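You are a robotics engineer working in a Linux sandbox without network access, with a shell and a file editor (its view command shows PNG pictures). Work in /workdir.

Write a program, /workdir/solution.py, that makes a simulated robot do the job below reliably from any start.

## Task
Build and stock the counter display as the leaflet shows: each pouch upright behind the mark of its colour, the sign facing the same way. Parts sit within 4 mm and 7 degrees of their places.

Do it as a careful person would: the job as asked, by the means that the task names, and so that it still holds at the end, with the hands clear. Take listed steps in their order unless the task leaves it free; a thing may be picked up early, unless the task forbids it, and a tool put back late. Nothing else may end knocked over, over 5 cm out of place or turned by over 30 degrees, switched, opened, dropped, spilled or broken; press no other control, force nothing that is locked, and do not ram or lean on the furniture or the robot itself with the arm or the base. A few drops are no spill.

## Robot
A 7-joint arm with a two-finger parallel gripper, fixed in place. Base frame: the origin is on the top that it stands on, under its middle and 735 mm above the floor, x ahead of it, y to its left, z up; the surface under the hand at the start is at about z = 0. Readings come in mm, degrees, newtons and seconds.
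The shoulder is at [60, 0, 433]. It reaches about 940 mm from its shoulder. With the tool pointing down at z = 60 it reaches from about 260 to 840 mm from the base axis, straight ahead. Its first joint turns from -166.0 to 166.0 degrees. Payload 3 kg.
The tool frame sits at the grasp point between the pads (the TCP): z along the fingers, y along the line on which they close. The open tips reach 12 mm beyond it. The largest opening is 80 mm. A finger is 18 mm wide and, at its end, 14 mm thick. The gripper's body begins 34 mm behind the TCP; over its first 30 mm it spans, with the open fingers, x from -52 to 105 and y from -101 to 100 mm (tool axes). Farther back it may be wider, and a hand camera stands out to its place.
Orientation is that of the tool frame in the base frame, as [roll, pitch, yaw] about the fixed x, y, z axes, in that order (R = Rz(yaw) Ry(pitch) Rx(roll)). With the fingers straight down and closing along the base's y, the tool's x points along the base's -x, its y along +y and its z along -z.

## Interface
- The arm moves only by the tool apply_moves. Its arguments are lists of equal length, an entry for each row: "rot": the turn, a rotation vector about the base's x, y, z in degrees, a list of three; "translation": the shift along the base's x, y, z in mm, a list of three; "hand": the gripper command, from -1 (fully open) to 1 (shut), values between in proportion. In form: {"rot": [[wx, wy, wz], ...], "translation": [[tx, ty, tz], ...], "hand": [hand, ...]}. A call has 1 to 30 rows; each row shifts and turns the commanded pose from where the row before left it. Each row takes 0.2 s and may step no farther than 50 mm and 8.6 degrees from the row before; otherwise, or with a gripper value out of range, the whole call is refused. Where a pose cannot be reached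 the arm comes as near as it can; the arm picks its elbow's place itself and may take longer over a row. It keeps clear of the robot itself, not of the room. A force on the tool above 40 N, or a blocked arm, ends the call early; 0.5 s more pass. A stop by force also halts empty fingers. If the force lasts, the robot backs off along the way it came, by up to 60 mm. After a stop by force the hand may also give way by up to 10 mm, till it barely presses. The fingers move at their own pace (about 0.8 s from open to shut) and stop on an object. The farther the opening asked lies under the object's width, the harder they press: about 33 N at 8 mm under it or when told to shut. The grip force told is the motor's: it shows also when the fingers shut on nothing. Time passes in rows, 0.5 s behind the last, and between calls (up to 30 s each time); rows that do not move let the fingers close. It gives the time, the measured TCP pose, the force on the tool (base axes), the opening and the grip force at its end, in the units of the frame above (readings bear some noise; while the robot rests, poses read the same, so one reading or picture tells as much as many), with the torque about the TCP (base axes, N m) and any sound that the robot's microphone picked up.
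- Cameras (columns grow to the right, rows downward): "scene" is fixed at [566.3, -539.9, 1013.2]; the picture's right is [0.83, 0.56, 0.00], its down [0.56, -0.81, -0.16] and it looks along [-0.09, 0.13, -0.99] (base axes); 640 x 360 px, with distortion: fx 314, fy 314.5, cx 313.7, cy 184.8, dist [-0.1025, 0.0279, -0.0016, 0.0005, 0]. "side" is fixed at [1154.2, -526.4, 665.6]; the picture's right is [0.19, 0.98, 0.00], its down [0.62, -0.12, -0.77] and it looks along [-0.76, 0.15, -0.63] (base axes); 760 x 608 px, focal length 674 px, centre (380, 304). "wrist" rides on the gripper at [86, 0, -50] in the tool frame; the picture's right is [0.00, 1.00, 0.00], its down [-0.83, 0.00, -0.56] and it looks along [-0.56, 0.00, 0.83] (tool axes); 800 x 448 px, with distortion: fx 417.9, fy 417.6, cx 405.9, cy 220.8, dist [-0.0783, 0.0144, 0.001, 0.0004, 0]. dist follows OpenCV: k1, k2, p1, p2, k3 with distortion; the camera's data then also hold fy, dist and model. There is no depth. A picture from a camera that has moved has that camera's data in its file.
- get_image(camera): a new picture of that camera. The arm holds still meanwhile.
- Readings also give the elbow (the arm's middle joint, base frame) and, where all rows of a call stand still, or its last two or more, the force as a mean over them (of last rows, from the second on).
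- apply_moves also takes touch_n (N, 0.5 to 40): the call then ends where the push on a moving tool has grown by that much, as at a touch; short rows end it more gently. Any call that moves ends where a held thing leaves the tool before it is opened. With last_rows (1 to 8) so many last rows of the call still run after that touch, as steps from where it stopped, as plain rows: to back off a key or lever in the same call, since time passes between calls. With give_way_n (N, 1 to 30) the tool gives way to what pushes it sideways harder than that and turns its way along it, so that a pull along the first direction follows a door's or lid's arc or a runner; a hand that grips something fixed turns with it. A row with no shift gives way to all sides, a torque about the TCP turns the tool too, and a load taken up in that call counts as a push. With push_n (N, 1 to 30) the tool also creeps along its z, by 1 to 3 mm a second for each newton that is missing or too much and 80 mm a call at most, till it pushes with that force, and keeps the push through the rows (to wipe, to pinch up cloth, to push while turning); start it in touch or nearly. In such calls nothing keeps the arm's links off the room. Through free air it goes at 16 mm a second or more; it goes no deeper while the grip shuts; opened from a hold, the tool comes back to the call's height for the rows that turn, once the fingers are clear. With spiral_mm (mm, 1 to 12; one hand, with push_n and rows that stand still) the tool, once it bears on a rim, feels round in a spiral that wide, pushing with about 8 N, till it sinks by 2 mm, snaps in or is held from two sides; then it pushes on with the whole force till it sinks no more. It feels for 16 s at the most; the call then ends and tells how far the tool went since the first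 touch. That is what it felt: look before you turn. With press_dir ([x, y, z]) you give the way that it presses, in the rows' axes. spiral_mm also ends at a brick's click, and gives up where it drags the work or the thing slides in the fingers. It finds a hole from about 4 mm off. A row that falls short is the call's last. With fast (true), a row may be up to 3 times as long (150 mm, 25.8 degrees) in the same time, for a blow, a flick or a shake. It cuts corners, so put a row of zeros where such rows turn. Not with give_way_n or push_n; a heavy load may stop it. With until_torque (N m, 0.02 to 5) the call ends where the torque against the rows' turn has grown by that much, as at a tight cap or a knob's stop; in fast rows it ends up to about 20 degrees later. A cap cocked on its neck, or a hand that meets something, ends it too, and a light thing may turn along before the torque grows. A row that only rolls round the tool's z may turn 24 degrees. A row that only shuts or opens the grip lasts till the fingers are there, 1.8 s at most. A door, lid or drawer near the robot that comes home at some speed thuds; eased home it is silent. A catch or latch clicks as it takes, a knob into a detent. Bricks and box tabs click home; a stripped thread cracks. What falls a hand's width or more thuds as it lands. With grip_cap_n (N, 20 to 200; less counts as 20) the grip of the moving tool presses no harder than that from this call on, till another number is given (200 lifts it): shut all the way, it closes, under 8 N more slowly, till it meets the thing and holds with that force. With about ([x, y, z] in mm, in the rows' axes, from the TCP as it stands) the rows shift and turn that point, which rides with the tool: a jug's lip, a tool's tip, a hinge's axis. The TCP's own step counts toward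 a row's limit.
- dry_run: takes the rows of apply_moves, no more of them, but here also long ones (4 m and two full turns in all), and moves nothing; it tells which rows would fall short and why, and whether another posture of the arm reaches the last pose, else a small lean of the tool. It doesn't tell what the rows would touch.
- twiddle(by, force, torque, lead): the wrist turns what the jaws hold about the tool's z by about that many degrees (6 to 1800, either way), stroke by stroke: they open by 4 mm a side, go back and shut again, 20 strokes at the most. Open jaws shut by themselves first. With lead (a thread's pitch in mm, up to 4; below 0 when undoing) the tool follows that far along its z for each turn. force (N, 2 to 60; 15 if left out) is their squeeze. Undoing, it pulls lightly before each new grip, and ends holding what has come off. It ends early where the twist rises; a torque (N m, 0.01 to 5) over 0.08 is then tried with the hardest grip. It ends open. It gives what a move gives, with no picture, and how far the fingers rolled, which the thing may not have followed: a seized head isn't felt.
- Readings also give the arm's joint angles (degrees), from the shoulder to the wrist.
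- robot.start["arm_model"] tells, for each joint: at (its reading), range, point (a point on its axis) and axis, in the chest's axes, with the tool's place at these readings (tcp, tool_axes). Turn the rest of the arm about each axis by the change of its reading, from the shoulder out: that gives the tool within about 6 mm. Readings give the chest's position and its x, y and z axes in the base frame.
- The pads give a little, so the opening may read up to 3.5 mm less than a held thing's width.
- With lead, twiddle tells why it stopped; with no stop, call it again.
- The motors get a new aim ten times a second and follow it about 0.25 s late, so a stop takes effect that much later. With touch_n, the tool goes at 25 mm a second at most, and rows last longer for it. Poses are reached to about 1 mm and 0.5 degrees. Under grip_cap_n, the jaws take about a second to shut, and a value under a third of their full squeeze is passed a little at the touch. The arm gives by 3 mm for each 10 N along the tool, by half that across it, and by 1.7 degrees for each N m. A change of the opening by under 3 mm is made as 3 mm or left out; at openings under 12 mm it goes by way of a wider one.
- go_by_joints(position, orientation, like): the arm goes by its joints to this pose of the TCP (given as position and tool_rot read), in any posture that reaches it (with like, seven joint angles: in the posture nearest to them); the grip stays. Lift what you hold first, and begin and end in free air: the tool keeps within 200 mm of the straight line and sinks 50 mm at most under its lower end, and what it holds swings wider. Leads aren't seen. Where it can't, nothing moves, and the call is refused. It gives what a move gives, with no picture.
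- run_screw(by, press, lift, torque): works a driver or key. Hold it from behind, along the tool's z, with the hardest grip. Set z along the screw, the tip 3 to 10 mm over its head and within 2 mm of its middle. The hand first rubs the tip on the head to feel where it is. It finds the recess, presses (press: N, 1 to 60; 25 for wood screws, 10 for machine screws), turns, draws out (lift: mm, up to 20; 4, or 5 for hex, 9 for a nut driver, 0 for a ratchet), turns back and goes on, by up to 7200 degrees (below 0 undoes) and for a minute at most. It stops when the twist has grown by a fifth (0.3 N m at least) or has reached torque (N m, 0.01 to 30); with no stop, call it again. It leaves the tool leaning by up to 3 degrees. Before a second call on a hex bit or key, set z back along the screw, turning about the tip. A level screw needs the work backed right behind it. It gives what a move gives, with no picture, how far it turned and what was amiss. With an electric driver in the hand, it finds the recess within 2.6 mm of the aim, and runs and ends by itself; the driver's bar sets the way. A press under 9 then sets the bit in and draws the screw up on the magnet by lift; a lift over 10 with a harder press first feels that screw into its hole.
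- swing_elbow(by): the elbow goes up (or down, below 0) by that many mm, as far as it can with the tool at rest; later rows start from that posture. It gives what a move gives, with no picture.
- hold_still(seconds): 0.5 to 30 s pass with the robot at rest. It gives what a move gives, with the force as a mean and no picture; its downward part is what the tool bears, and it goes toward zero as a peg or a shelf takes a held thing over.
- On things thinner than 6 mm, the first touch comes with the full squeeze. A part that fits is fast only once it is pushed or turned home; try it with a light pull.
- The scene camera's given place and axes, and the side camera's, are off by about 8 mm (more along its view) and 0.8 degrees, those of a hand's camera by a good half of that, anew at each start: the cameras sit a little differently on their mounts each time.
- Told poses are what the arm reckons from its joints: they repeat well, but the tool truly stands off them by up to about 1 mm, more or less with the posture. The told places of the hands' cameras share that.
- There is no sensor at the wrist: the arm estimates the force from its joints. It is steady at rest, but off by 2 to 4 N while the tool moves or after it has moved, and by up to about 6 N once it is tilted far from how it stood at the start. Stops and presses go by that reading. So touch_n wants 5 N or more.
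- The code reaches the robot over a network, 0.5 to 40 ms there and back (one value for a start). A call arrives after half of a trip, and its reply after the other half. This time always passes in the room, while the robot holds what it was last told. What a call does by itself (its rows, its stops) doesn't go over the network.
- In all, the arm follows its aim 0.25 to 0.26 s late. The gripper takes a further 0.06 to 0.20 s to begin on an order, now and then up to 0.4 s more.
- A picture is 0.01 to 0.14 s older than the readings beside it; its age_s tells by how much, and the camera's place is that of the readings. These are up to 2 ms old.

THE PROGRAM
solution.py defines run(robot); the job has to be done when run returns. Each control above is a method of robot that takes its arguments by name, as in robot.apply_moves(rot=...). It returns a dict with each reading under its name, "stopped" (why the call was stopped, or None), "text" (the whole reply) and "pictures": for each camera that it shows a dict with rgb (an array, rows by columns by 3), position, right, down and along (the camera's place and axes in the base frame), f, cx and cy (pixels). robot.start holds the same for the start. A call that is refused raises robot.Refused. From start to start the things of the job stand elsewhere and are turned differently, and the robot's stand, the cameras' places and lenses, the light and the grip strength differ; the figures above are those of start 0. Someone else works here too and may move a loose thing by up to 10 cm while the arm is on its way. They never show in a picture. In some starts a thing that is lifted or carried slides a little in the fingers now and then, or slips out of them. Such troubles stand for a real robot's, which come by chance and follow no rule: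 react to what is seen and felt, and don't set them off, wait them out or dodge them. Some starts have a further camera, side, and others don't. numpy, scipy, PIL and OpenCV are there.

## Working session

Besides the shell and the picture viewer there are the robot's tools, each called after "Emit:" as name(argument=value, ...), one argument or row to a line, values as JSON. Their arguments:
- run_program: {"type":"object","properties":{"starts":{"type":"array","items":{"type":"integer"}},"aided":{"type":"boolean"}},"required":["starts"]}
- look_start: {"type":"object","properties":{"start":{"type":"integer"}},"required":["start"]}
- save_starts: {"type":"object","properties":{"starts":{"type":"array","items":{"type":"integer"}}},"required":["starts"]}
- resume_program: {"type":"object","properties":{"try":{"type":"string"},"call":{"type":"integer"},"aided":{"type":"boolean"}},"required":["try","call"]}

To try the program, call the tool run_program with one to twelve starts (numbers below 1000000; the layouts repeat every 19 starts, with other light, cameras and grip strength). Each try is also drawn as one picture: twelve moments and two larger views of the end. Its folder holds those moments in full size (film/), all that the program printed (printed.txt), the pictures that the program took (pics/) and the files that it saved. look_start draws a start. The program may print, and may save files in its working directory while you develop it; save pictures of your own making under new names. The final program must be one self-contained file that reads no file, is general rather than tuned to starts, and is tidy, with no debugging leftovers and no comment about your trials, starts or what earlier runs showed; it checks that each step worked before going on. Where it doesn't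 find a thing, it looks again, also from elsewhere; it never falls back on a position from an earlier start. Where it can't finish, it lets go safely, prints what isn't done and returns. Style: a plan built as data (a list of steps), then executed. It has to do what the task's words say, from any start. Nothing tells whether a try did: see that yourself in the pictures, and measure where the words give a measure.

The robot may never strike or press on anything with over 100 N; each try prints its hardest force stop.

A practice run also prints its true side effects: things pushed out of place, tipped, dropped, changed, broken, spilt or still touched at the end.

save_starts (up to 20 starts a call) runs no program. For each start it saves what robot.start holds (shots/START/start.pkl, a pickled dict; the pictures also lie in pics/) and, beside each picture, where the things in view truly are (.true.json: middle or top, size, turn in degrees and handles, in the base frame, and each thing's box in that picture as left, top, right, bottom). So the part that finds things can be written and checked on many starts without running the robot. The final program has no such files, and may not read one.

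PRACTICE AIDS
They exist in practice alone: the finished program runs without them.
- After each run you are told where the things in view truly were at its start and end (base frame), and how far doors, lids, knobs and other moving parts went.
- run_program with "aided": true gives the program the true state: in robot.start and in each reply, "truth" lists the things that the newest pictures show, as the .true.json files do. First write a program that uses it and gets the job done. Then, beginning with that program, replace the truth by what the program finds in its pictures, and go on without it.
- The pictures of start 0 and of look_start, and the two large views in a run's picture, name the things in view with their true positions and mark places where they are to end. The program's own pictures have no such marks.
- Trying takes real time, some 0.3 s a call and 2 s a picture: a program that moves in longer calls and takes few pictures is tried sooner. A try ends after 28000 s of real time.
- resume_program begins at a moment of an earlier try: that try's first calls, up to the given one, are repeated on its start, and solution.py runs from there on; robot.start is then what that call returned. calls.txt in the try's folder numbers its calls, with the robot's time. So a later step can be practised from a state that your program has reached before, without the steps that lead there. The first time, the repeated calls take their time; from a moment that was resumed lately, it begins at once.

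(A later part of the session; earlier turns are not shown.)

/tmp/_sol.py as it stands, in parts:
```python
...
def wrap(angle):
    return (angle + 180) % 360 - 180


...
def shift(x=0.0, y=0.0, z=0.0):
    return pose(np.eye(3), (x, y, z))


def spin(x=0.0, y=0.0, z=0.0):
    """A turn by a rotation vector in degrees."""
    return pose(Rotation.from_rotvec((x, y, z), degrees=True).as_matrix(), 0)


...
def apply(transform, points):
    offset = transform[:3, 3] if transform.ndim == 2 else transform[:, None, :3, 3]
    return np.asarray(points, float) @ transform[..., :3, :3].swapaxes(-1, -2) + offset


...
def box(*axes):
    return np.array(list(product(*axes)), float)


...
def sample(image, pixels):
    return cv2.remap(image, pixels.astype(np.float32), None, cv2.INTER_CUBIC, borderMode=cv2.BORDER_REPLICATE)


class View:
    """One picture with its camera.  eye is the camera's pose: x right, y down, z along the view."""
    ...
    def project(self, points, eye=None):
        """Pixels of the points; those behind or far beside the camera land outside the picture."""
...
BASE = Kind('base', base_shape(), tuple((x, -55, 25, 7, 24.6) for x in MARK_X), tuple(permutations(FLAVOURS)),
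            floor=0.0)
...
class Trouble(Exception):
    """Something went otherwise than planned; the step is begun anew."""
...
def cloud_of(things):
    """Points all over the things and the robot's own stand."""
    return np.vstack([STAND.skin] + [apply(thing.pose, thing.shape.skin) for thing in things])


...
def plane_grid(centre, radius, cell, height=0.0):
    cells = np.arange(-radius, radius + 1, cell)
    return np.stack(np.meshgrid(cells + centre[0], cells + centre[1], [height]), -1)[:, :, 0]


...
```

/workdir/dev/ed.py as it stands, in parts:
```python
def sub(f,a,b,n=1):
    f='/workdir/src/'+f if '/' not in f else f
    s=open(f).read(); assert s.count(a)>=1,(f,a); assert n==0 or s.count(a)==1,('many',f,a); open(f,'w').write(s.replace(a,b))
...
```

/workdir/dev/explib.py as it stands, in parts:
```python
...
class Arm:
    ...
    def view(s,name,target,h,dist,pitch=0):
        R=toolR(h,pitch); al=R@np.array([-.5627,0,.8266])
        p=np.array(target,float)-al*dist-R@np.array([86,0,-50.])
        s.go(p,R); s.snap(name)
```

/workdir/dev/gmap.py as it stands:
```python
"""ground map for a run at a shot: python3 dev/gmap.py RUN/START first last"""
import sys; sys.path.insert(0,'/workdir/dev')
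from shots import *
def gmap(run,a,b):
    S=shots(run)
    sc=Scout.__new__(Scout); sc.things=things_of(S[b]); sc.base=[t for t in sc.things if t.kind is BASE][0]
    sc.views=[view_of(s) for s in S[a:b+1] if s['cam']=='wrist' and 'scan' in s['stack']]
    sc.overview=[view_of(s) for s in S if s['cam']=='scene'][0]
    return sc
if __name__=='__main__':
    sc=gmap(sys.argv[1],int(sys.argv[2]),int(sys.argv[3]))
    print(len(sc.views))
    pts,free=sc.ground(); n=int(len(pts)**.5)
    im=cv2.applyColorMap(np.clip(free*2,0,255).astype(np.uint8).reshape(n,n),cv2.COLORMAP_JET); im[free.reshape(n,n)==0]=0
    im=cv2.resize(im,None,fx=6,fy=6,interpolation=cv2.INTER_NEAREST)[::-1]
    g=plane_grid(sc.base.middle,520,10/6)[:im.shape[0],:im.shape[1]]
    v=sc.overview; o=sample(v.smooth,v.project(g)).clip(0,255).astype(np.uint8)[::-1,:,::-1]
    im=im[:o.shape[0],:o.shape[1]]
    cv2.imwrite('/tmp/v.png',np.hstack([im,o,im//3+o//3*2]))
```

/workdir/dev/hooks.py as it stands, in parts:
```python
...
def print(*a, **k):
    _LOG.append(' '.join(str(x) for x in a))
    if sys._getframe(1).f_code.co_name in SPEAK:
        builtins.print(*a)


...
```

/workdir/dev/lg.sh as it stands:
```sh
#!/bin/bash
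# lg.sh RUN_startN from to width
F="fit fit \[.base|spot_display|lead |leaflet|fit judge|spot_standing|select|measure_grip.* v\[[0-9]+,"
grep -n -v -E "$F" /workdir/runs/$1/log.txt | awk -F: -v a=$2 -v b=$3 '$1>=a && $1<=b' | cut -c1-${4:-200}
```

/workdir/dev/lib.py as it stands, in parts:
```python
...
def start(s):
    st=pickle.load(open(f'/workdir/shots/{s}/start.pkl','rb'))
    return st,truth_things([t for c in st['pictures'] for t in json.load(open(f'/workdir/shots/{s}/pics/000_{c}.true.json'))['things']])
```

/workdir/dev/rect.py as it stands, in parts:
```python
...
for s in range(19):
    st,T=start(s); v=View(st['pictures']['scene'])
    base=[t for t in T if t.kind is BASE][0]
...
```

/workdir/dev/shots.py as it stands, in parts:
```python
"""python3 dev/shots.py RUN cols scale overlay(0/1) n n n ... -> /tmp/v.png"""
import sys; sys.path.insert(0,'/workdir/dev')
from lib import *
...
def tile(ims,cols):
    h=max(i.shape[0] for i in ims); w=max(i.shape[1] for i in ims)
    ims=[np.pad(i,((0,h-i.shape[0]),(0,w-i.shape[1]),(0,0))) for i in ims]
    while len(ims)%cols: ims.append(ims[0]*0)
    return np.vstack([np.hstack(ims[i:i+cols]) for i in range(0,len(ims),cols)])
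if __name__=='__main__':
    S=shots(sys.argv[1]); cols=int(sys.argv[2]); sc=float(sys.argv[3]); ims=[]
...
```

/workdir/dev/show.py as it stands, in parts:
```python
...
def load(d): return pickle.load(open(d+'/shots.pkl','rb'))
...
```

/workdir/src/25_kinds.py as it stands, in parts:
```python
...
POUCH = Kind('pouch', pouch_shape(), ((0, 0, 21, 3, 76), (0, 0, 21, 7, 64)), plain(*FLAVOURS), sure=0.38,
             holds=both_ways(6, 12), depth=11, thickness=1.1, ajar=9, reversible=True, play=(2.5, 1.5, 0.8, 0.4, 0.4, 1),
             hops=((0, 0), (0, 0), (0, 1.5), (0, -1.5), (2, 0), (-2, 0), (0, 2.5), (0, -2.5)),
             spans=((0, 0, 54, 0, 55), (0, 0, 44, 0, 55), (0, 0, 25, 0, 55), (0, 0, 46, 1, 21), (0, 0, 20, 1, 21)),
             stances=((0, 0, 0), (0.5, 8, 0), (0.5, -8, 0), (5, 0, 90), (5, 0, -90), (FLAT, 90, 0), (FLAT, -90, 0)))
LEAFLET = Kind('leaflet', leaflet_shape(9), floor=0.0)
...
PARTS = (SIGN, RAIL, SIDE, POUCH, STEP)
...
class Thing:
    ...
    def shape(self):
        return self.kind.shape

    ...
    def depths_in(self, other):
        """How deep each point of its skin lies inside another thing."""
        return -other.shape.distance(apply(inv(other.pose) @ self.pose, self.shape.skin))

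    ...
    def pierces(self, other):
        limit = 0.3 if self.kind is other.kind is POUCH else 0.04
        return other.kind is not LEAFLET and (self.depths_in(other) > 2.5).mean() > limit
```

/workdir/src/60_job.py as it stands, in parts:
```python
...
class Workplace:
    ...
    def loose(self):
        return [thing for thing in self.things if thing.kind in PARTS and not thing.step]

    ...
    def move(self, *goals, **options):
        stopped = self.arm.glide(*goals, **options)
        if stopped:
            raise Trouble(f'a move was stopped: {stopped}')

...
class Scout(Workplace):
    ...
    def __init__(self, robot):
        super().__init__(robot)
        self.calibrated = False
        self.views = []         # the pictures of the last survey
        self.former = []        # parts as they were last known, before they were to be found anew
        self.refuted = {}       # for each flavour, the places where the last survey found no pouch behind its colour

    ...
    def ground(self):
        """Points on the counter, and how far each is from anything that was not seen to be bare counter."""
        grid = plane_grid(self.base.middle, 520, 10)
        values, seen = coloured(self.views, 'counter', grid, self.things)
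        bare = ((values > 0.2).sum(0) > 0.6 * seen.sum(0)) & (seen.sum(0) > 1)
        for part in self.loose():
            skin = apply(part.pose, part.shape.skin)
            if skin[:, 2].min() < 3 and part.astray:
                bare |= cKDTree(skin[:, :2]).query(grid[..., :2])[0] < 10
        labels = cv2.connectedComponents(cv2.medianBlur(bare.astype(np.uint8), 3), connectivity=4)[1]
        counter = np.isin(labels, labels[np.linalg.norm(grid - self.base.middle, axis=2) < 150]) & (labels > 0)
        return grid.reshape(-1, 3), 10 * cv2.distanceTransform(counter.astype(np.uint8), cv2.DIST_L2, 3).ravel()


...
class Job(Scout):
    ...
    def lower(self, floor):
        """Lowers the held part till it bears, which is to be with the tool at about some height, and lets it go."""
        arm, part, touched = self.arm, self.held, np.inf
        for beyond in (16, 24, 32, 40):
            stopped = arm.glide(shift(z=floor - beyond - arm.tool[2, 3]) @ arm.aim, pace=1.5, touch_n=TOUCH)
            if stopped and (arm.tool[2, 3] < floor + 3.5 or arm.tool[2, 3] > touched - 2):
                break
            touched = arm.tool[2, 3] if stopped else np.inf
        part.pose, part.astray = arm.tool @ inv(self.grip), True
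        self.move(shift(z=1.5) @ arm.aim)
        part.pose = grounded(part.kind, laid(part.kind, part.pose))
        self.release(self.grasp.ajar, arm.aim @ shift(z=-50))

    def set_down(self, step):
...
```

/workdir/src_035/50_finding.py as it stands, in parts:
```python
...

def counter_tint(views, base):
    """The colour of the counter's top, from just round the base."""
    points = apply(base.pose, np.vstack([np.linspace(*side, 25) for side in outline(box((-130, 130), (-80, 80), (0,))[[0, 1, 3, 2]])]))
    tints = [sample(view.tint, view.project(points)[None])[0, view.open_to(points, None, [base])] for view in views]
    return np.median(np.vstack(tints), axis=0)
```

View /tmp/v.png

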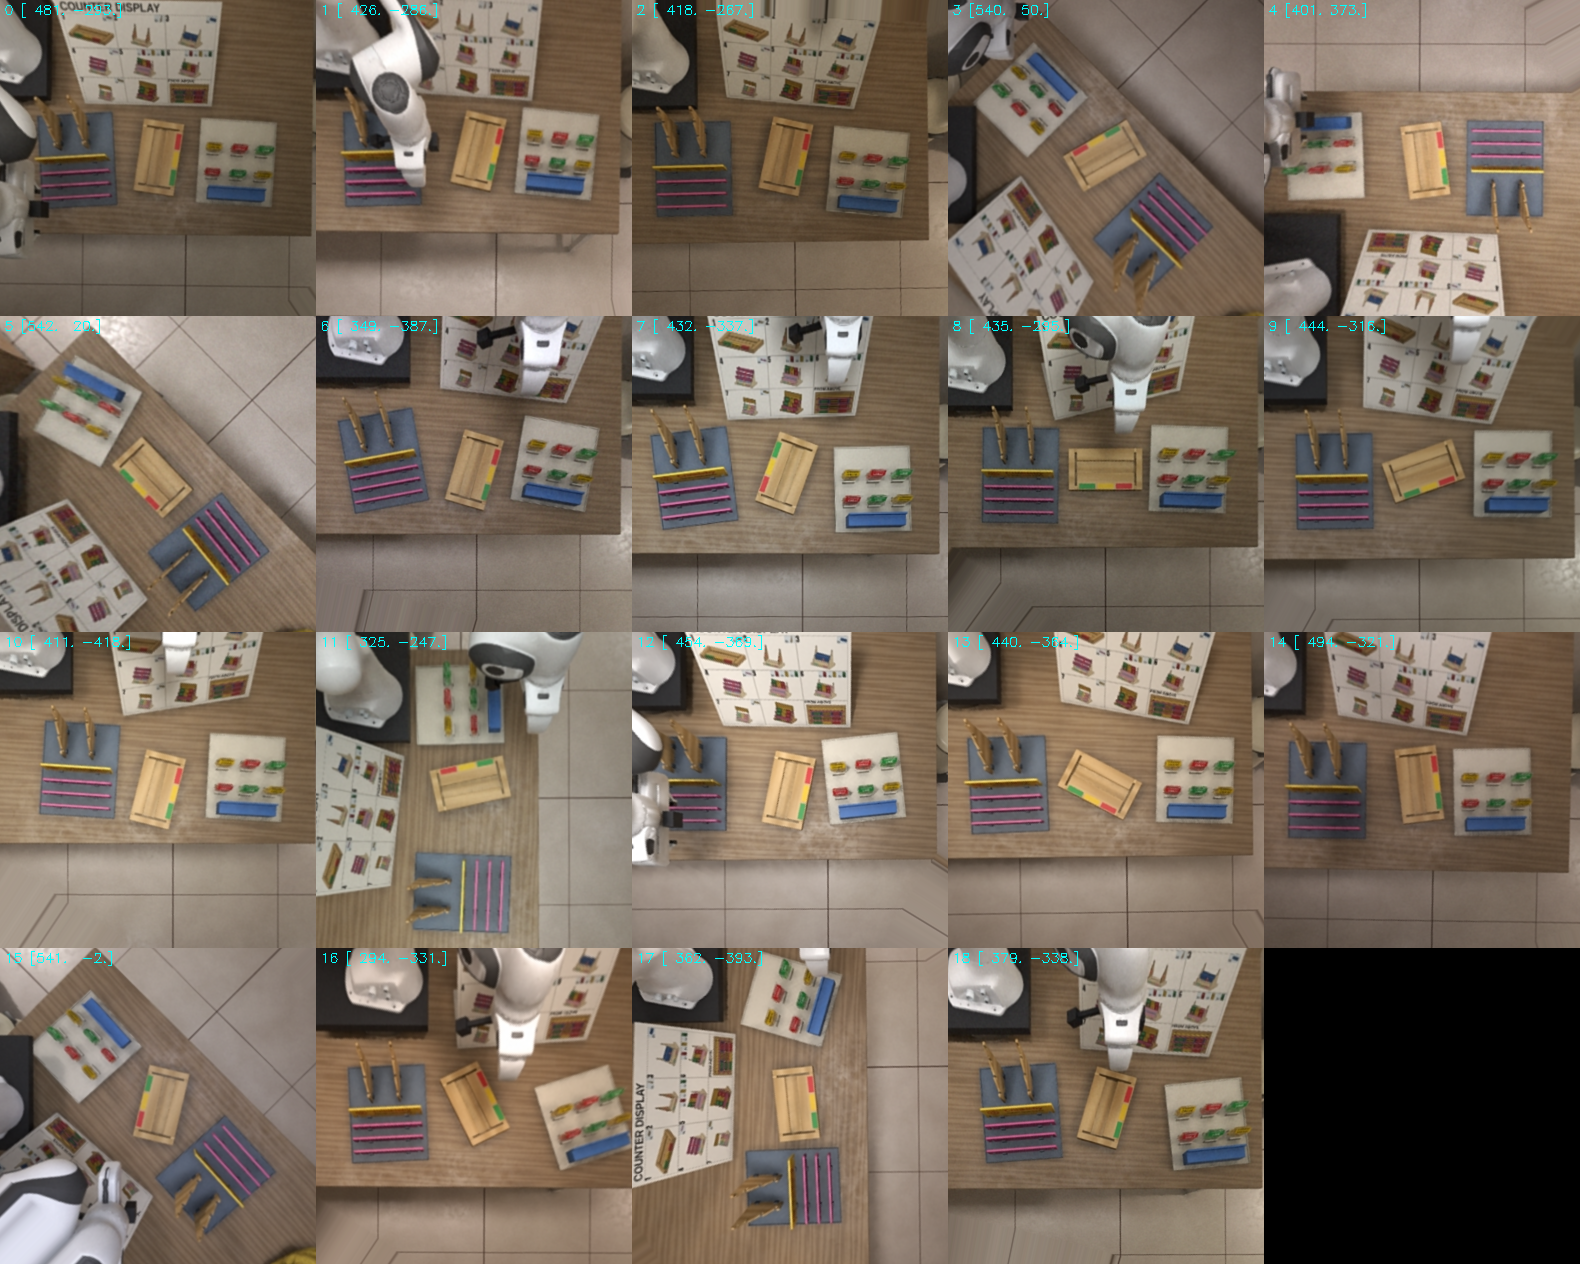

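```bash
cd /workdir; dev/lg.sh 037_start102 345 372 210; echo ...; dev/lg.sh 037_start102 530 660 210
```

```text
345:    grasp [ 0.  0. 93.] z [-0.  0. -1.] x [ 1. -0. -0.] lean 0 cost 2.4 at [ 333.65 -526.35    0.01] seat [59.1  8.3 64. ] width 1.1 cpu 0.4
346:[591] t=1097.1 take back right pouch
347:    fit fit ['pouch'] v[124, 125, 126] d=[ 1.35  2.35 -0.57 -1.05  0.86 -0.31] s=0.65 n=124 ends=0.81 w=3
348:    fit fit ['pouch'] v[124, 125, 126] d=[ 1.36  2.41 -0.54 -0.95  0.85 -0.28] s=0.68 n=126 ends=0.84 w=3
349:    fit fit ['pouch'] v[124, 125, 126] d=[ 0.62  0.79  1.59  1.25 -1.    0.1 ] s=0.66 n=81 ends=0.62 w=2
350:    fit fit ['pouch'] v[127] d=[ 0.07 -0.14 -0.1  -0.04 -0.02 -0.51] s=0.65 n=72 ends=0.68 w=1
351:    EVENT held thing not in view 128
352:    fit measure_grip ['pouch'] v[128] d=[-0.16  0.72 -0.17 -0.15 -0.01 -0.1 ] s=0.63 n=35 ends=0.80 w=1
353:[616] t=1136.0 seat back right pouch
354:    EVENT held thing not in view 129
355:    fit measure_grip ['pouch'] v[129] d=[ 0.06  0.28 -0.26 -0.13 -0.02 -0.31] s=0.59 n=37 ends=0.80 w=1
357:    EVENT held thing not in view 130
358:    fit measure_grip ['pouch'] v[130] d=[ 0.23  0.   -0.12 -0.14 -0.05 -0.29] s=0.65 n=37 ends=0.80 w=1
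360:    EVENT held thing not in view 131
361:    fit measure_grip ['pouch'] v[131] d=[ 0.14 -0.05 -0.02  0.02 -0.04 -0.08] s=0.53 n=32 ends=0.60 w=1
363:[632] t=1160.3 release
364:[634] t=1162.7 inspect
371:    grasp [ 0.   0.  96.5] z [ 0.  0. -1.] x [-1.  0. -0.] lean 0 cost 3.9 at [ 633.87 -350.39    5.98] seat [  0.  -24.3  34. ] width 1.1 cpu 2.8
372:[644] t=1180.8 take front middle pouch
...
530:    missing {'pouch red': 1} cpu 5.3 []
531:[1129] t=2101.7 spot_fallen
532:[1129] t=2101.7 close_in
533:    missing {} cpu 13.6 [('pouch', [420.0, -394.0, 110.0], 2)]
537:    missing {} cpu 114.8 [('pouch', [420.0, -394.0, 110.0], 2)]
539:    grasp [ 0.   0.  96.5] z [-0.  0. -1.] x [ 1. -0. -0.] lean 0 cost 2.9 at [ 419.18 -393.11   63.82] seat [ 59.1 -24.3  28. ] width 1.1 cpu 1.0
540:[1148] t=2140.7 take front right pouch
541:    fit fit ['pouch'] v[257, 258, 259] d=[-0.1  -0.21 -0.28 -1.04  0.87  0.17] s=0.77 n=51 ends=0.84 w=2
542:    fit fit ['pouch'] v[257, 258, 259] d=[-0.16 -0.51  0.29 -2.52  0.55 -0.01] s=0.68 n=62 ends=0.54 w=3
543:    fit fit ['pouch'] v[257, 258, 259] d=[ 0.11 -0.16 -0.57  0.06 -0.12 -0.01] s=0.78 n=50 ends=0.93 w=2
544:    fit fit ['pouch'] v[260] d=[-0.08 -0.18  0.08 -0.   -0.05  0.2 ] s=0.41 n=32 ends=0.44 w=1
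545:    EVENT held thing not in view 261
546:    fit measure_grip ['pouch'] v[261] d=[ 0.57 -0.06  0.28  0.05 -0.03  0.23] s=0.58 n=38 ends=0.80 w=1
547:[1173] t=2192.9 seat front right pouch
548:    EVENT held thing not in view 262
549:    fit measure_grip ['pouch'] v[262] d=[ 0.62  0.11 -0.   -0.13 -0.03 -0.38] s=0.60 n=40 ends=0.80 w=1
551:    EVENT held thing not in view 263
552:    fit measure_grip ['pouch'] v[263] d=[ 0.49  0.15 -0.04 -0.2  -0.01 -0.3 ] s=0.62 n=40 ends=0.80 w=1
554:    EVENT held thing not in view 264
555:    fit measure_grip ['pouch'] v[264] d=[ 0.37 -0.04  0.17 -0.01 -0.02 -0.02] s=0.53 n=38 ends=0.60 w=1
557:[1188] t=2214.4 release
558:[1190] t=2217.3 inspect
565:    grasp [ 0.  0. 50.] z [ 0.  0. -1.] x [-1.  0. -0.] lean 0 cost 0.0 at [ 131.15 -351.92    5.79] seat [  0.  40. 142.] width 5.5 cpu 1.9
566:[1200] t=2237.0 take sign
567:    fit fit ['sign'] v[267, 268] d=[-0.26  0.08  0.5  -0.02  0.01 -0.01] s=0.95 n=491 ends=0.91 w=2
568:    fit fit ['sign'] v[269] d=[ 0.    0.48  0.11 -0.02  0.17  0.01] s=0.99 n=78 ends=0.00 w=1
569:    EVENT held thing not in view 270
570:    fit measure_grip ['sign'] v[270] d=[-0.    1.33 -0.31  0.04  0.22  0.04] s=1.00 n=26 ends=0.00 w=1
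571:[1222] t=2271.2 seat sign
572:    EVENT held thing not in view 271
573:    fit measure_grip ['sign'] v[271] d=[-0.   -0.15 -0.46  0.28  0.16  0.07] s=0.84 n=38 ends=0.00 w=1
575:    EVENT held thing not in view 272
576:    fit measure_grip ['sign'] v[272] d=[-0.   -0.21 -0.68  0.33  0.23  0.12] s=0.92 n=39 ends=0.00 w=1
578:    fit fit ['side'] v[272] d=[ 0.  0. -0.  0.  0. -0.] s=0.00 n=0 ends=0.00 w=0
579:    fit fit ['side'] v[272] d=[-0.24  0.31 -0.12 -0.04 -0.04  0.04] s=0.98 n=31 ends=0.94 w=1
580:    fit fit ['step block'] v[272] d=[-0.01 -0.15  0.   -0.01  0.   -0.05] s=1.00 n=5 ends=0.00 w=1
581:    fit fit ['rail'] v[272] d=[-0.  0. -0.  0. -0. -0.] s=0.00 n=0 ends=0.00 w=0
582:    fit fit ['rail'] v[272] d=[ 0.02  1.8   0.07 -0.02 -0.01  0.08] s=1.00 n=55 ends=0.75 w=1
583:    fit fit ['rail'] v[272] d=[-0.07 -1.48  0.11  0.2  -0.    0.18] s=0.99 n=144 ends=0.00 w=1
584:  [1231] apply_moves t=2287.7 p=[472.0, -351.1, 192.2] F=[2.4, 0.0, 2.6] o=5.7 j=[-39, 22, -1, 129, 1, 28, 70] stop=stopped in row 22: the force on the tool changed by as much  []
585:    EVENT held thing not in view 273
586:    fit measure_grip ['sign'] v[273] d=[-0.   -0.08 -0.58  0.42  0.3   0.1 ] s=0.98 n=39 ends=0.00 w=1
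588:    fit fit ['side'] v[273] d=[ 0.  0. -0.  0.  0. -0.] s=0.00 n=0 ends=0.00 w=0
589:    fit fit ['side'] v[273] d=[ 1.    0.01 -0.08  0.   -0.04  0.  ] s=1.00 n=1 ends=0.59 w=0
590:    fit fit ['step block'] v[273] d=[ 0.33 -1.09  0.05 -0.14 -0.01  0.54] s=0.98 n=45 ends=0.00 w=1
591:    fit fit ['rail'] v[273] d=[-0.  0. -0.  0. -0. -0.] s=0.00 n=0 ends=0.00 w=0
592:    fit fit ['rail'] v[273] d=[-0.  0.  0.  0.  0. -0.] s=0.00 n=0 ends=0.00 w=0
593:    fit fit ['rail'] v[273] d=[ 0.    0.62 -0.3  -0.07 -0.06 -0.04] s=0.95 n=112 ends=0.00 w=1
594:[1233] t=2288.7 release
595:[1235] t=2292.1 inspect
600:[1242] t=2307.2 review
615:[1251] t=2323.8 inspect
627:Setback: the back right pouch is not to be seen in its place
628:    at setback: opening 12.6 tool [ 444.9 -349.7  297.2] call 1275
629:[1275] t=2363.6 survey
636:[1288] t=2385.1 recall_parts
638:    fit recall_parts ['pouch'] v[287, 288, 289] d=[-0.1  -2.79  0.96  1.63 -0.13 -0.16] s=0.28 n=45 ends=0.05 w=1
639:    missing {'pouch red': 1} cpu 0.8 []
642:    missing {'pouch red': 1} cpu 6.2 []
643:[1307] t=2419.8 spot_fallen
644:[1307] t=2419.8 close_in
645:    missing {} cpu 66.3 [('pouch', [390.0, -384.0, 70.0], 1)]
649:    missing {} cpu 80.2 [('pouch', [390.0, -384.0, 70.0], 1)]
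652:Setback: no pouch can be taken
653:    at setback: opening 12.6 tool [ 377.  -390.2  231.2] call 1366
654:[1366] t=2561.3 survey
```

```bash
cd /workdir; cat src/55_astray.py
```

```text
# ---------------------------------------------------------------- finding parts that have fallen


@lru_cache(maxsize=None)
def facets(kind):
    """Points all over what is coloured of a part, the normals there, and the likeness from which each counts.

    A pouch's label weighs most; its contents are pale.
    """
    corners = np.vstack([kind.shape.points, box((-21, 21), (-6, 6), (5,))]) if kind is POUCH else kind.shape.hull
    hull = ConvexHull(corners)
    triangles = corners[hull.simplices]
    areas = np.linalg.norm(np.cross(triangles[:, 1] - triangles[:, 0], triangles[:, 2] - triangles[:, 0]), axis=1)
    chosen = np.searchsorted(np.cumsum(areas) / areas.sum(), (np.arange(160) + 0.5) / 160)
    points = (np.random.default_rng(0).dirichlet(np.ones(3), len(chosen))[:, :, None] * triangles[chosen]).sum(1)
    normals = hull.equations[chosen, :3]
    if kind is not POUCH:
        return points, normals, 0.35
    label = (points[:, 2] > 61) & (np.abs(normals[:, 1]) > 0.7)
    return points, normals * np.where(label, 2.5, 0.7)[:, None], np.where(label, 0.5, 0.14)


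def distinct(kind, poses, count):
    """The first poses that put a part elsewhere than those before them."""
    marks = apply(poses, kind.shape.middle + box(*zip(-kind.shape.half, kind.shape.half)))
    chosen, left = [], np.ones(len(poses), bool)
    while left.any() and len(chosen) < count:
        chosen.append(left.argmax())
        left &= np.linalg.norm(marks[:, :, None] - marks[chosen[-1]], axis=3).min(2).mean(1) > 9
    return poses[chosen]


def patches(view, colour, width):
    """The likeness to a colour, with lettering filled in and without what is more than so many pixels across."""
    likeness = np.maximum(view.likeness(colour), 0.25 * view.likeness(colour, 0.75))
    likeness = cv2.morphologyEx(likeness, cv2.MORPH_CLOSE, np.ones((5, 5)))
    coarse = cv2.morphologyEx(cv2.resize(likeness, None, fx=0.25, fy=0.25), cv2.MORPH_CLOSE, np.ones((3, 3)))
    disc = cv2.getStructuringElement(cv2.MORPH_ELLIPSE, (round(width / 4),) * 2)
    broad = cv2.dilate(cv2.morphologyEx(coarse, cv2.MORPH_OPEN, disc, borderValue=0), np.ones((5, 5)))
    return cv2.GaussianBlur(likeness * (cv2.resize(broad, view.size) < 0.4), (0, 0), 1.5)


class Evidence:
    """Where the views show a part's colour that no known thing accounts for."""

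    def __init__(self, views, kind, colour, centre, known):
        self.kind, self.centre, self.known = kind, centre, known
        self.random, self.layers = np.random.default_rng(0), []
        for view in views:
            alike = np.isfinite(view.depths([part for thing in known for part in thing.showing(colour)]))
            caps = np.where(cv2.dilate(alike.astype(np.uint8), np.ones((7, 7))), 0.2, 1.0)
            width = 3 * np.median(kind.shape.half) * view.focal[0] / (math.dist(view.eye[:3, 3], centre) - 40)
            self.layers.append((view, patches(view, colour, width), caps, view.depths(known)))

    def at(self, points, level):
        """For each view, from 1 where a point is twice as like that colour as level to -1 where it is not at all."""
        for view, likeness, caps, depths in self.layers:
            pixels = view.project(points)
            cells = tuple(np.moveaxis(np.clip(np.rint(pixels), 0, view.size - 1).astype(int), -1, 0)[::-1])
            shown = view.contains(pixels) & ((points - view.eye[:3, 3]) @ view.eye[:3, 2] < depths[cells] + 5)
            yield view, np.where(shown, np.minimum(likeness[cells] / level - 1, caps[cells]), -0.1)

    def sunk(self, poses):
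        return -apply(poses, self.kind.shape.hull)[..., 2].min(1).clip(max=0)

    def score(self, poses):
        """How much of that colour the part covers in each pose, less what else it covers."""
        points, normals, levels = facets(self.kind)
        points, total = apply(poses, points), 0
        for view, gains in self.at(points, levels):
            sights = view.eye[:3, 3] - points.mean(1)
            sights = np.einsum('nij,ni->nj', poses[:, :3, :3], sights / np.linalg.norm(sights, axis=1, keepdims=True))
            total = total + (gains * (sights @ normals.T).clip(0)).mean(1)
        return 4 * total / len(self.layers) - 0.03 * self.sunk(poses)

    def scatter(self, seeds, count=9000):
        """Poses near those in which a part may rest, each with some point of it on a seed; the best first."""
        random = self.random
        poses = nudge(random.normal(size=(count, 6)) * (0, 0, 0, 15, 15, 0)) @ nudges(5, random.uniform(0, 360, count))
        poses = poses @ random.choice(STANCES, count)
        anchors = np.einsum('nij,nj->ni', poses[:, :3, :3], random.choice(facets(self.kind)[0], count))
        poses[:, :3, 3] = random.choice(seeds, count) - anchors
        poses[:, 2, 3] += self.sunk(poses)
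        return poses[np.argsort(-self.score(poses))]

    def improve(self, poses, sizes):
        """Lets each pose climb by random steps of these sizes; the best first."""
        middle, rows = shift(*self.kind.shape.middle), np.arange(len(poses))
        for size in sizes:
            shape = (len(poses), 1500 // len(poses), 6)
            steps = size * self.random.normal(size=shape) * self.random.uniform(0, 1.2, shape)
            steps[:, 0] = 0
            trials = poses[:, None] @ middle @ nudge(steps.reshape(-1, 6)).reshape(*shape[:2], 4, 4) @ inv(middle)
            poses = trials[rows, self.score(trials.reshape(-1, 4, 4)).reshape(shape[:2]).argmax(1)]
        return poses[np.argsort(-self.score(poses))]

    def possible(self, place):
        return not any(Thing(self.kind, place).pierces(other) for other in self.known)

    def search(self, radius, barred=()):
        """The likeliest poses near the centre but off some places, the best first."""
        grid = box(*[np.arange(x - radius, x + radius + 1, 8) for x in self.centre[:2]], np.arange(4, 200, 8))
        seeds = grid[np.mean([gains for _, gains in self.at(grid, np.min(facets(self.kind)[2]))], 0) > 0.25]
        for place in barred:
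            seeds = seeds[np.linalg.norm(seeds - place, axis=1) > 70]
        if len(seeds) < 5:
            return np.zeros((0, 4, 4))
        poses = self.improve(distinct(self.kind, self.scatter(seeds), 50), (10, 8, 6))
        poses = self.improve(distinct(self.kind, poses, 14), (5, 4, 3))
        return poses[self.score(poses) > 0.02]


def find_astray(views, kind, colour, centre, radius, known):
    """The fit of a part at any height and tilt, from its colour and its edges, or None."""
    evidence = Evidence(views, kind, colour, centre, known)
    poses = evidence.search(radius)
    if not len(poses):
        return None
    lengthwise = shift(*kind.shape.middle) @ spin(y=90 * (kind.shape.half.argmax() == 2))
    rolls = [lengthwise @ spin(z=end) @ spin(x=roll) @ inv(lengthwise) for end in (0, 180) for roll in range(0, 360, 90)]
    poses = evidence.improve(np.array([place @ roll for place in distinct(kind, poses, 3) for roll in rolls]), (7, 5, 4, 3, 2, 1.5))
    scores, fits = evidence.score(poses), []
    if scores[0] < 0.1:
        return None
    starts = poses[scores > 0.6 * scores[0]][:10]
    for doubt in (4, 8, 12, 6):
        for place in starts:
            fit = fit_edges(views, kind.shape, place, (doubt,) * 3 + (2 + doubt / 2,) * 3, known)
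            fit = fit_edges(views, kind.shape, fit.pose, ADRIFT, known)
            if not (fit.ample() and evidence.possible(fit.pose)):
                fit.support = 0.0
            fits.append((fit.support + 0.2 * evidence.score(fit.pose[None])[0] / scores[0], fit))
        leaders = [fit for _, fit in sorted(fits, key=lambda fit: -fit[0])[:3]]
        if leaders[0].support > 0.8:
            break
        starts = [*poses[:3], *[fit.pose for fit in leaders], *[laid(kind, fit.pose) for fit in leaders]]
    return leaders[0] if leaders[0].support > kind.sure + 0.04 else None
```

```bash
cd /workdir; cat > dev/edges.py <<'E'
import sys; sys.path.insert(0,'/workdir/dev')
from shots import *
def counter_edges(view, inside):
    centre, found = inside.mean(0) * (1, 1, 0), []
    image, offsets = np.log(view.smooth.clip(0) + 8), np.arange(25, 260, 3)
    for angle in range(360):
        frame = shift(*centre) @ spin(z=angle)
        frame = frame @ shift(x=apply(inv(frame), inside)[:, 0].max())
        values = sample(image, view.project(apply(frame, box(offsets, range(-300, 301, 15), (0,)))).reshape(len(offsets), -1, 2))
        change = values[3:] - values[:-3]
        steps = np.abs(np.quantile(change, (0.3, 0.7), axis=1)).min(0) * (np.sign(np.quantile(change, (0.3, 0.7), axis=1)).prod(0) > 0)
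        steps = np.linalg.norm(steps, axis=1)
        found += [(steps[i], angle, offsets[i] + 4.5, frame @ shift(x=offsets[i] + 4.5)) for i in range(1, len(steps) - 1) if steps[i] >= steps[max(0,i-4):i+5].max()]
    found.sort(key=lambda f: -f[0]); out = []
    for f in found:
        if all(abs(wrap(f[1] - g[1])) > 8 or abs(f[2]-g[2])>50 for g in out): out.append(f)
        if len(out) > 4: break
    return out
if __name__=='__main__':
  ims=[]
  for s in range(19):
    st,T=start(s); v=View(st['pictures']['scene'])
    base=[t for t in T if t.kind is BASE][0]
    g=plane_grid(base.middle,520,3.3)
    o=sample(v.smooth,v.project(g)).clip(0,255).astype(np.uint8)[::-1,:,::-1].copy()
    t=time.time(); E=counter_edges(v,cloud_of(T)); print(s,len(T),[(round(float(e[0]),2),e[1],int(e[2])) for e in E],'%.1f'%(time.time()-t))
    for e in E:
        if e[0]>0.04:
            p=(apply(e[3],np.array([(0,-400,0),(0,400,0)]))-g[0,0])[:,:2]/3.3; p[:,1]=len(o)-1-p[:,1]
            cv2.line(o,*[tuple(q) for q in p.round().astype(int)],(0,0,255) if e[0]>0.08 else (255,0,0),1)
    cv2.putText(o,f'{s}',(4,14),0,.45,(255,255,0),1); ims.append(o)
  cv2.imwrite('/tmp/v.png',tile(ims,5))
E
python3 dev/edges.py
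```

```text
0 14 [(0.16, 359, 143), (0.14, 88, 50), (0.13, 269, 107), (0.06, 181, 176), (0.06, 266, 44)] 1.8
1 14 [(0.91, 86, 65), (0.5, 270, 89), (0.12, 269, 185), (0.1, 278, 140), (0.08, 260, 194)] 1.8
2 14 [(0.34, 1, 77), (0.31, 271, 245), (0.3, 271, 86), (0.06, 268, 35), (0.04, 17, 167)] 1.8
3 14 [(0.41, 45, 53), (0.31, 45, 242), (0.08, 53, 110), (0.06, 237, 47), (0.06, 35, 53)] 1.9
4 14 [(0.99, 268, 53), (0.31, 90, 233), (0.21, 90, 83), (0.13, 272, 104), (0.04, 101, 59)] 2.9
5 14 [(0.21, 45, 65), (0.05, 166, 59), (0.05, 55, 59), (0.04, 64, 32), (0.04, 41, 143)] 3.2
6 14 [(0.41, 271, 62), (0.4, 270, 248), (0.11, 267, 113), (0.07, 280, 38), (0.06, 0, 101)] 3.5
7 14 [(0.93, 270, 86), (0.21, 269, 143), (0.11, 279, 71), (0.09, 266, 35), (0.07, 0, 101)] 3.3
8 14 [(0.49, 270, 95), (0.13, 0, 107), (0.1, 269, 146), (0.07, 280, 68), (0.06, 77, 38)] 3.1
9 14 [(0.59, 271, 125), (0.09, 267, 38), (0.08, 181, 242), (0.08, 280, 95), (0.05, 262, 170)] 1.9
10 14 [(0.43, 270, 44), (0.32, 270, 212), (0.22, 359, 116), (0.08, 265, 98), (0.06, 180, 242)] 2.5
11 14 [(0.38, 181, 80), (0.3, 0, 83), (0.3, 0, 179), (0.08, 357, 32), (0.03, 72, 35)] 2.3
12 14 [(0.16, 270, 98), (0.1, 358, 131), (0.06, 6, 182), (0.05, 261, 107), (0.05, 279, 80)] 2.0
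13 14 [(0.61, 271, 95), (0.17, 0, 65), (0.12, 78, 95), (0.07, 280, 47), (0.06, 267, 35)] 2.1
14 14 [(0.28, 358, 140), (0.16, 269, 113), (0.1, 79, 86), (0.1, 265, 35), (0.04, 278, 62)] 2.2
15 14 [(0.45, 45, 92), (0.26, 45, 227), (0.06, 255, 44), (0.05, 42, 41), (0.04, 135, 71)] 1.8
16 14 [(0.86, 270, 80), (0.16, 269, 137), (0.13, 279, 74), (0.08, 358, 65), (0.06, 260, 122)] 1.8
17 14 [(0.21, 1, 119), (0.09, 357, 56), (0.04, 10, 95), (0.04, 127, 77), (0.02, 19, 47)] 1.9
18 14 [(0.38, 270, 86), (0.1, 267, 35), (0.09, 279, 77), (0.09, 267, 176), (0.06, 1, 77)] 1.9
```

View /tmp/v.png

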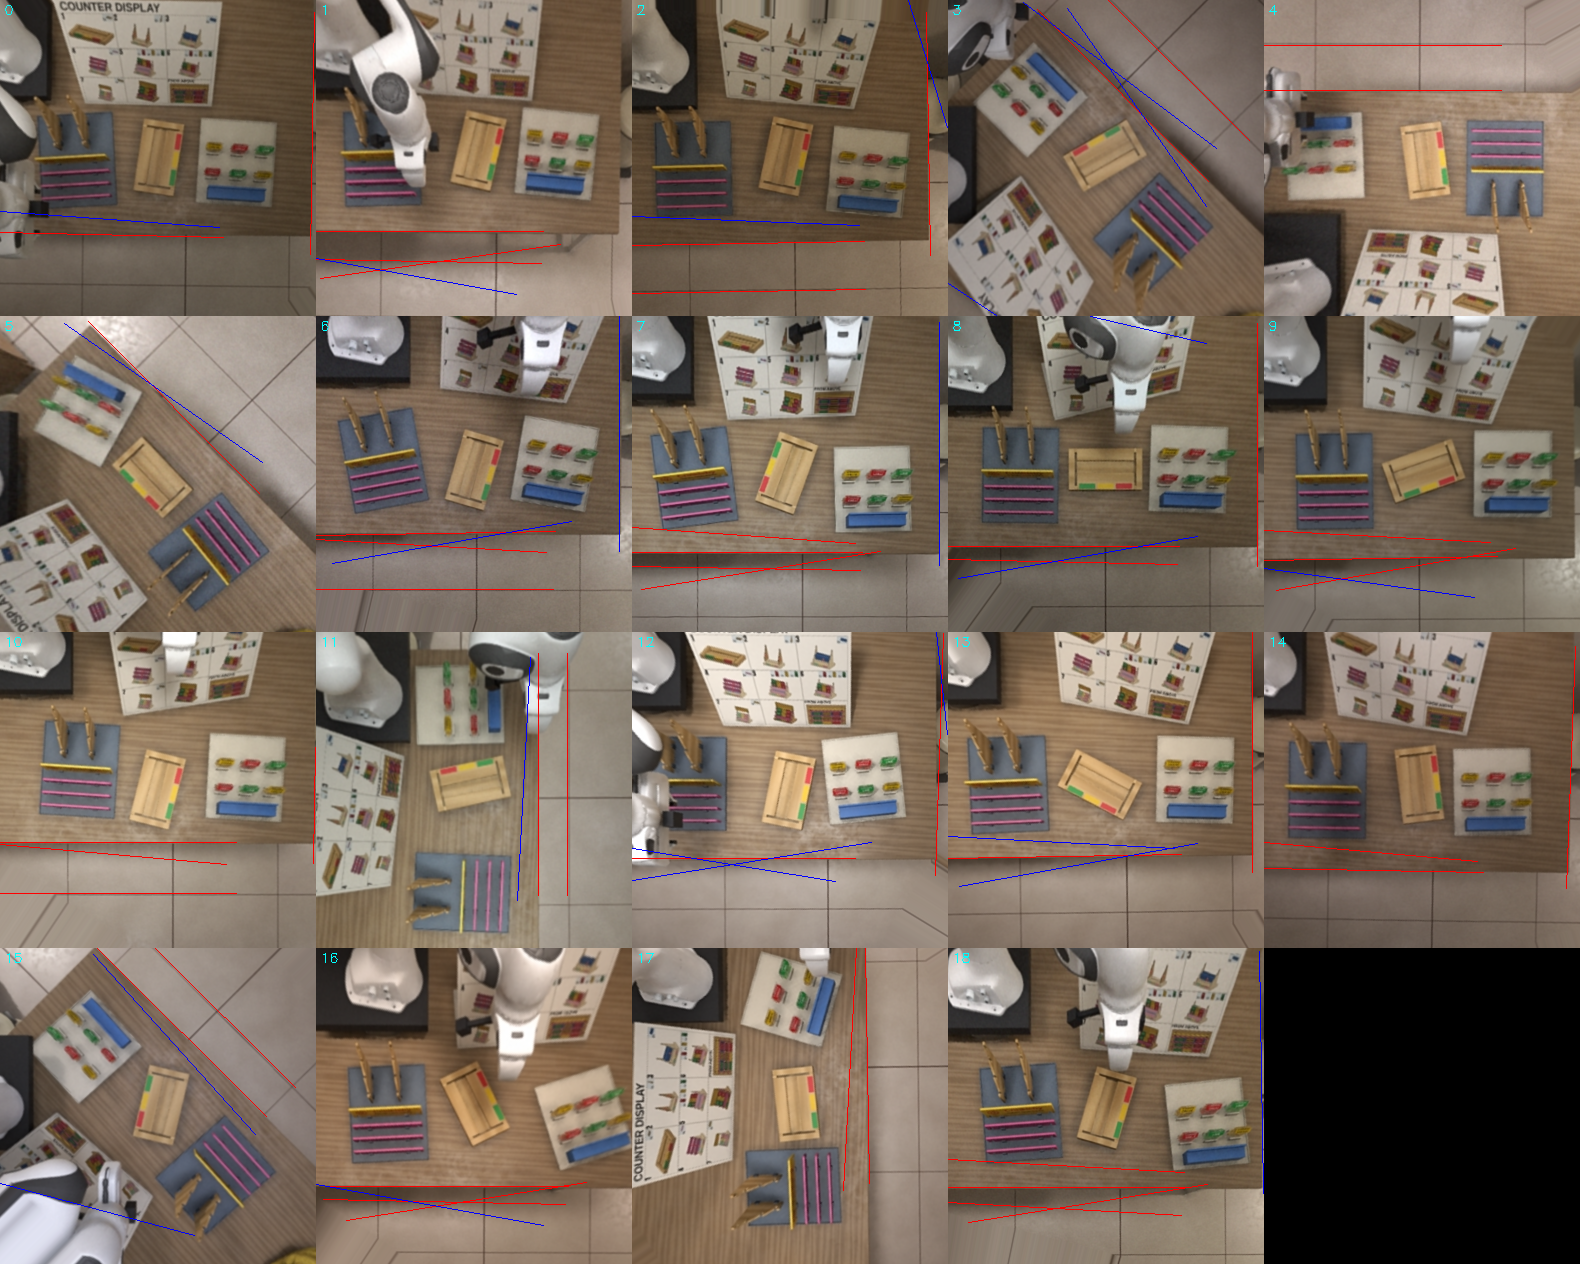

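```bash
cd /workdir; python3 - <<'E'
import sys; sys.path.insert(0,'/workdir/dev')
from ed import *
sub('50_finding.py','''def counter_tint(views, base):''','''def counter_edges(view, centre, inside):
    """The counter's edges, as frames whose x points out: long straight steps in colour that pass by all inside points."""
    image, offsets, lines = np.log(view.smooth.clip(0) + 8), np.arange(25, 450, 3), []
    for angle in range(360):
        frame = shift(*centre[:2]) @ spin(z=angle)
        frame = frame @ shift(x=apply(inv(frame), inside)[:, 0].max())
        points = apply(frame, box(offsets, range(-300, 301, 20), (0,))).reshape(len(offsets), -1, 3)
        shades = sample(image, view.project(points))
        low, high = np.quantile(shades[3:] - shades[:-3], (0.3, 0.7), axis=1)
        steps = np.linalg.norm(low.clip(min=0) + high.clip(max=0), axis=1)
        lines.append((steps.max(), angle, frame @ shift(x=offsets[np.argmax(steps > 0.35 * steps.max())])))
    return [frame for step, angle, frame in lines
            if step > 0.06 and step == max(other for other, near, _ in lines if abs(wrap(near - angle)) < 45)]


def counter_tint(views, base):''')
sub('60_job.py','''        for part in self.loose():
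            skin = apply(part.pose, part.shape.skin)
''','''        fixed = cloud_of([thing for thing in self.things if thing.kind not in PARTS])
        for edge in counter_edges(View(self.arm.robot.start['pictures']['scene']), self.base.middle, fixed):
            bare &= apply(inv(edge), grid)[..., 0] < -8
        for void in self.voids:
            bare &= np.linalg.norm((grid - void)[..., :2], axis=2) > 90
        for part in self.loose():
            skin = apply(part.pose, part.shape.skin)
''')
sub('60_job.py','''        self.refuted = {} ''','''        self.voids = []         # places where a part that was lowered met nothing
        self.refuted = {} ''')
sub('60_job.py','''            touched = arm.tool[2, 3] if stopped else np.inf
        part.pose''','''            touched = arm.tool[2, 3] if stopped else np.inf
        if not stopped:
            self.voids.append(arm.tool[:3, 3])
            self.move(shift(z=80) @ arm.aim, pace=10)
            raise Trouble(f'the {part.kind.name} finds no footing')
        part.pose''')
sub('25_kinds.py','''        limit = 0.3 if self.kind is other.kind is POUCH else 0.04
        return other.kind is not LEAFLET and (self.depths_in(other) > 2.5).mean() > limit''','''        if self.kind is other.kind and math.dist(self.middle, other.middle) < 1.4 * self.shape.half.min():
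            return True
        limit = 0.3 if self.kind is other.kind is POUCH else 0.04
        return other.kind is not LEAFLET and (self.depths_in(other) > 2.5).mean() > limit''')
E
cat > dev/edges.py <<'E'
import sys; sys.path.insert(0,'/workdir/dev')
from shots import *
ims=[]
for s in map(int,sys.argv[1:]):
    st,T=start(s); v=View(st['pictures']['scene'])
    base=[t for t in T if t.kind is BASE][0]
    L=[t for c in st['pictures'] for t in json.load(open(f'/workdir/shots/{s}/pics/000_{c}.true.json'))['things'] if 'leaflet' in t['name']]
    leaf=[Thing(LEAFLET,shift(*L[0]['centre'][:2])@spin(z=L[0]['yaw'])@shift(y=-95))] if L else []
    g=plane_grid(base.middle,620,4)
    o=sample(v.smooth,v.project(g)).clip(0,255).astype(np.uint8)[::-1,:,::-1].copy()
    t=time.time(); E=counter_edges(v,base.middle,cloud_of([base]+leaf)); print(s,len(leaf),len(E),'%.1f'%(time.time()-t),end='; ')
    for e in E:
        p=(apply(e,np.array([(0,-900,0),(0,900,0)]))-g[0,0])[:,:2]/4; p[:,1]=len(o)-1-p[:,1]
        cv2.line(o,*[tuple(q) for q in p.round().astype(int)],(0,0,255),1)
    cv2.putText(o,f'{s}',(4,14),0,.45,(255,255,0),1); ims.append(o)
cv2.imwrite('/tmp/v.png',tile(ims,5))
E
python3 dev/edges.py $(seq 0 18); grep -n "def leaflet_shape" -A8 src/10_geometry.py;  python3 dev/gmap.py 37/102 156 172 2>&1 | tail -1; python3 dev/edges.py $(seq 0 18) >/dev/null
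```

```text
0 0 4 3.2; 1 0 4 3.1; 2 1 2 3.1; 3 0 2 3.3; 4 0 2 3.6; 5 0 2 2.8; 6 1 3 2.5; 7 1 2 2.7; 8 1 2 2.1; 9 1 3 2.0; 10 1 3 2.5; 11 0 2 3.1; 12 0 3 2.9; 13 1 4 2.1; 14 0 3 2.9; 15 1 2 2.9; 16 1 3 2.8; 17 0 1 2.1; 18 1 2 2.7; 189:def leaflet_shape(margin):
190-    sheet = np.array([(-210 - margin, 0, 0), (210 + margin, 0, 0), (210 + margin, 186, 265), (-210 - margin, 186, 265)])
191-    return Shape([np.vstack([sheet - (0, margin, 0), sheet + (0, 2 + margin, 0)])], outline(sheet), spacing=12)
192-
193-
194-@lru_cache(maxsize=None)
195-def finger_shape(opening):
196-    solids = []
197-    for s in (-1, 1):
AttributeError: 'Scout' object has no attribute 'arm'
```

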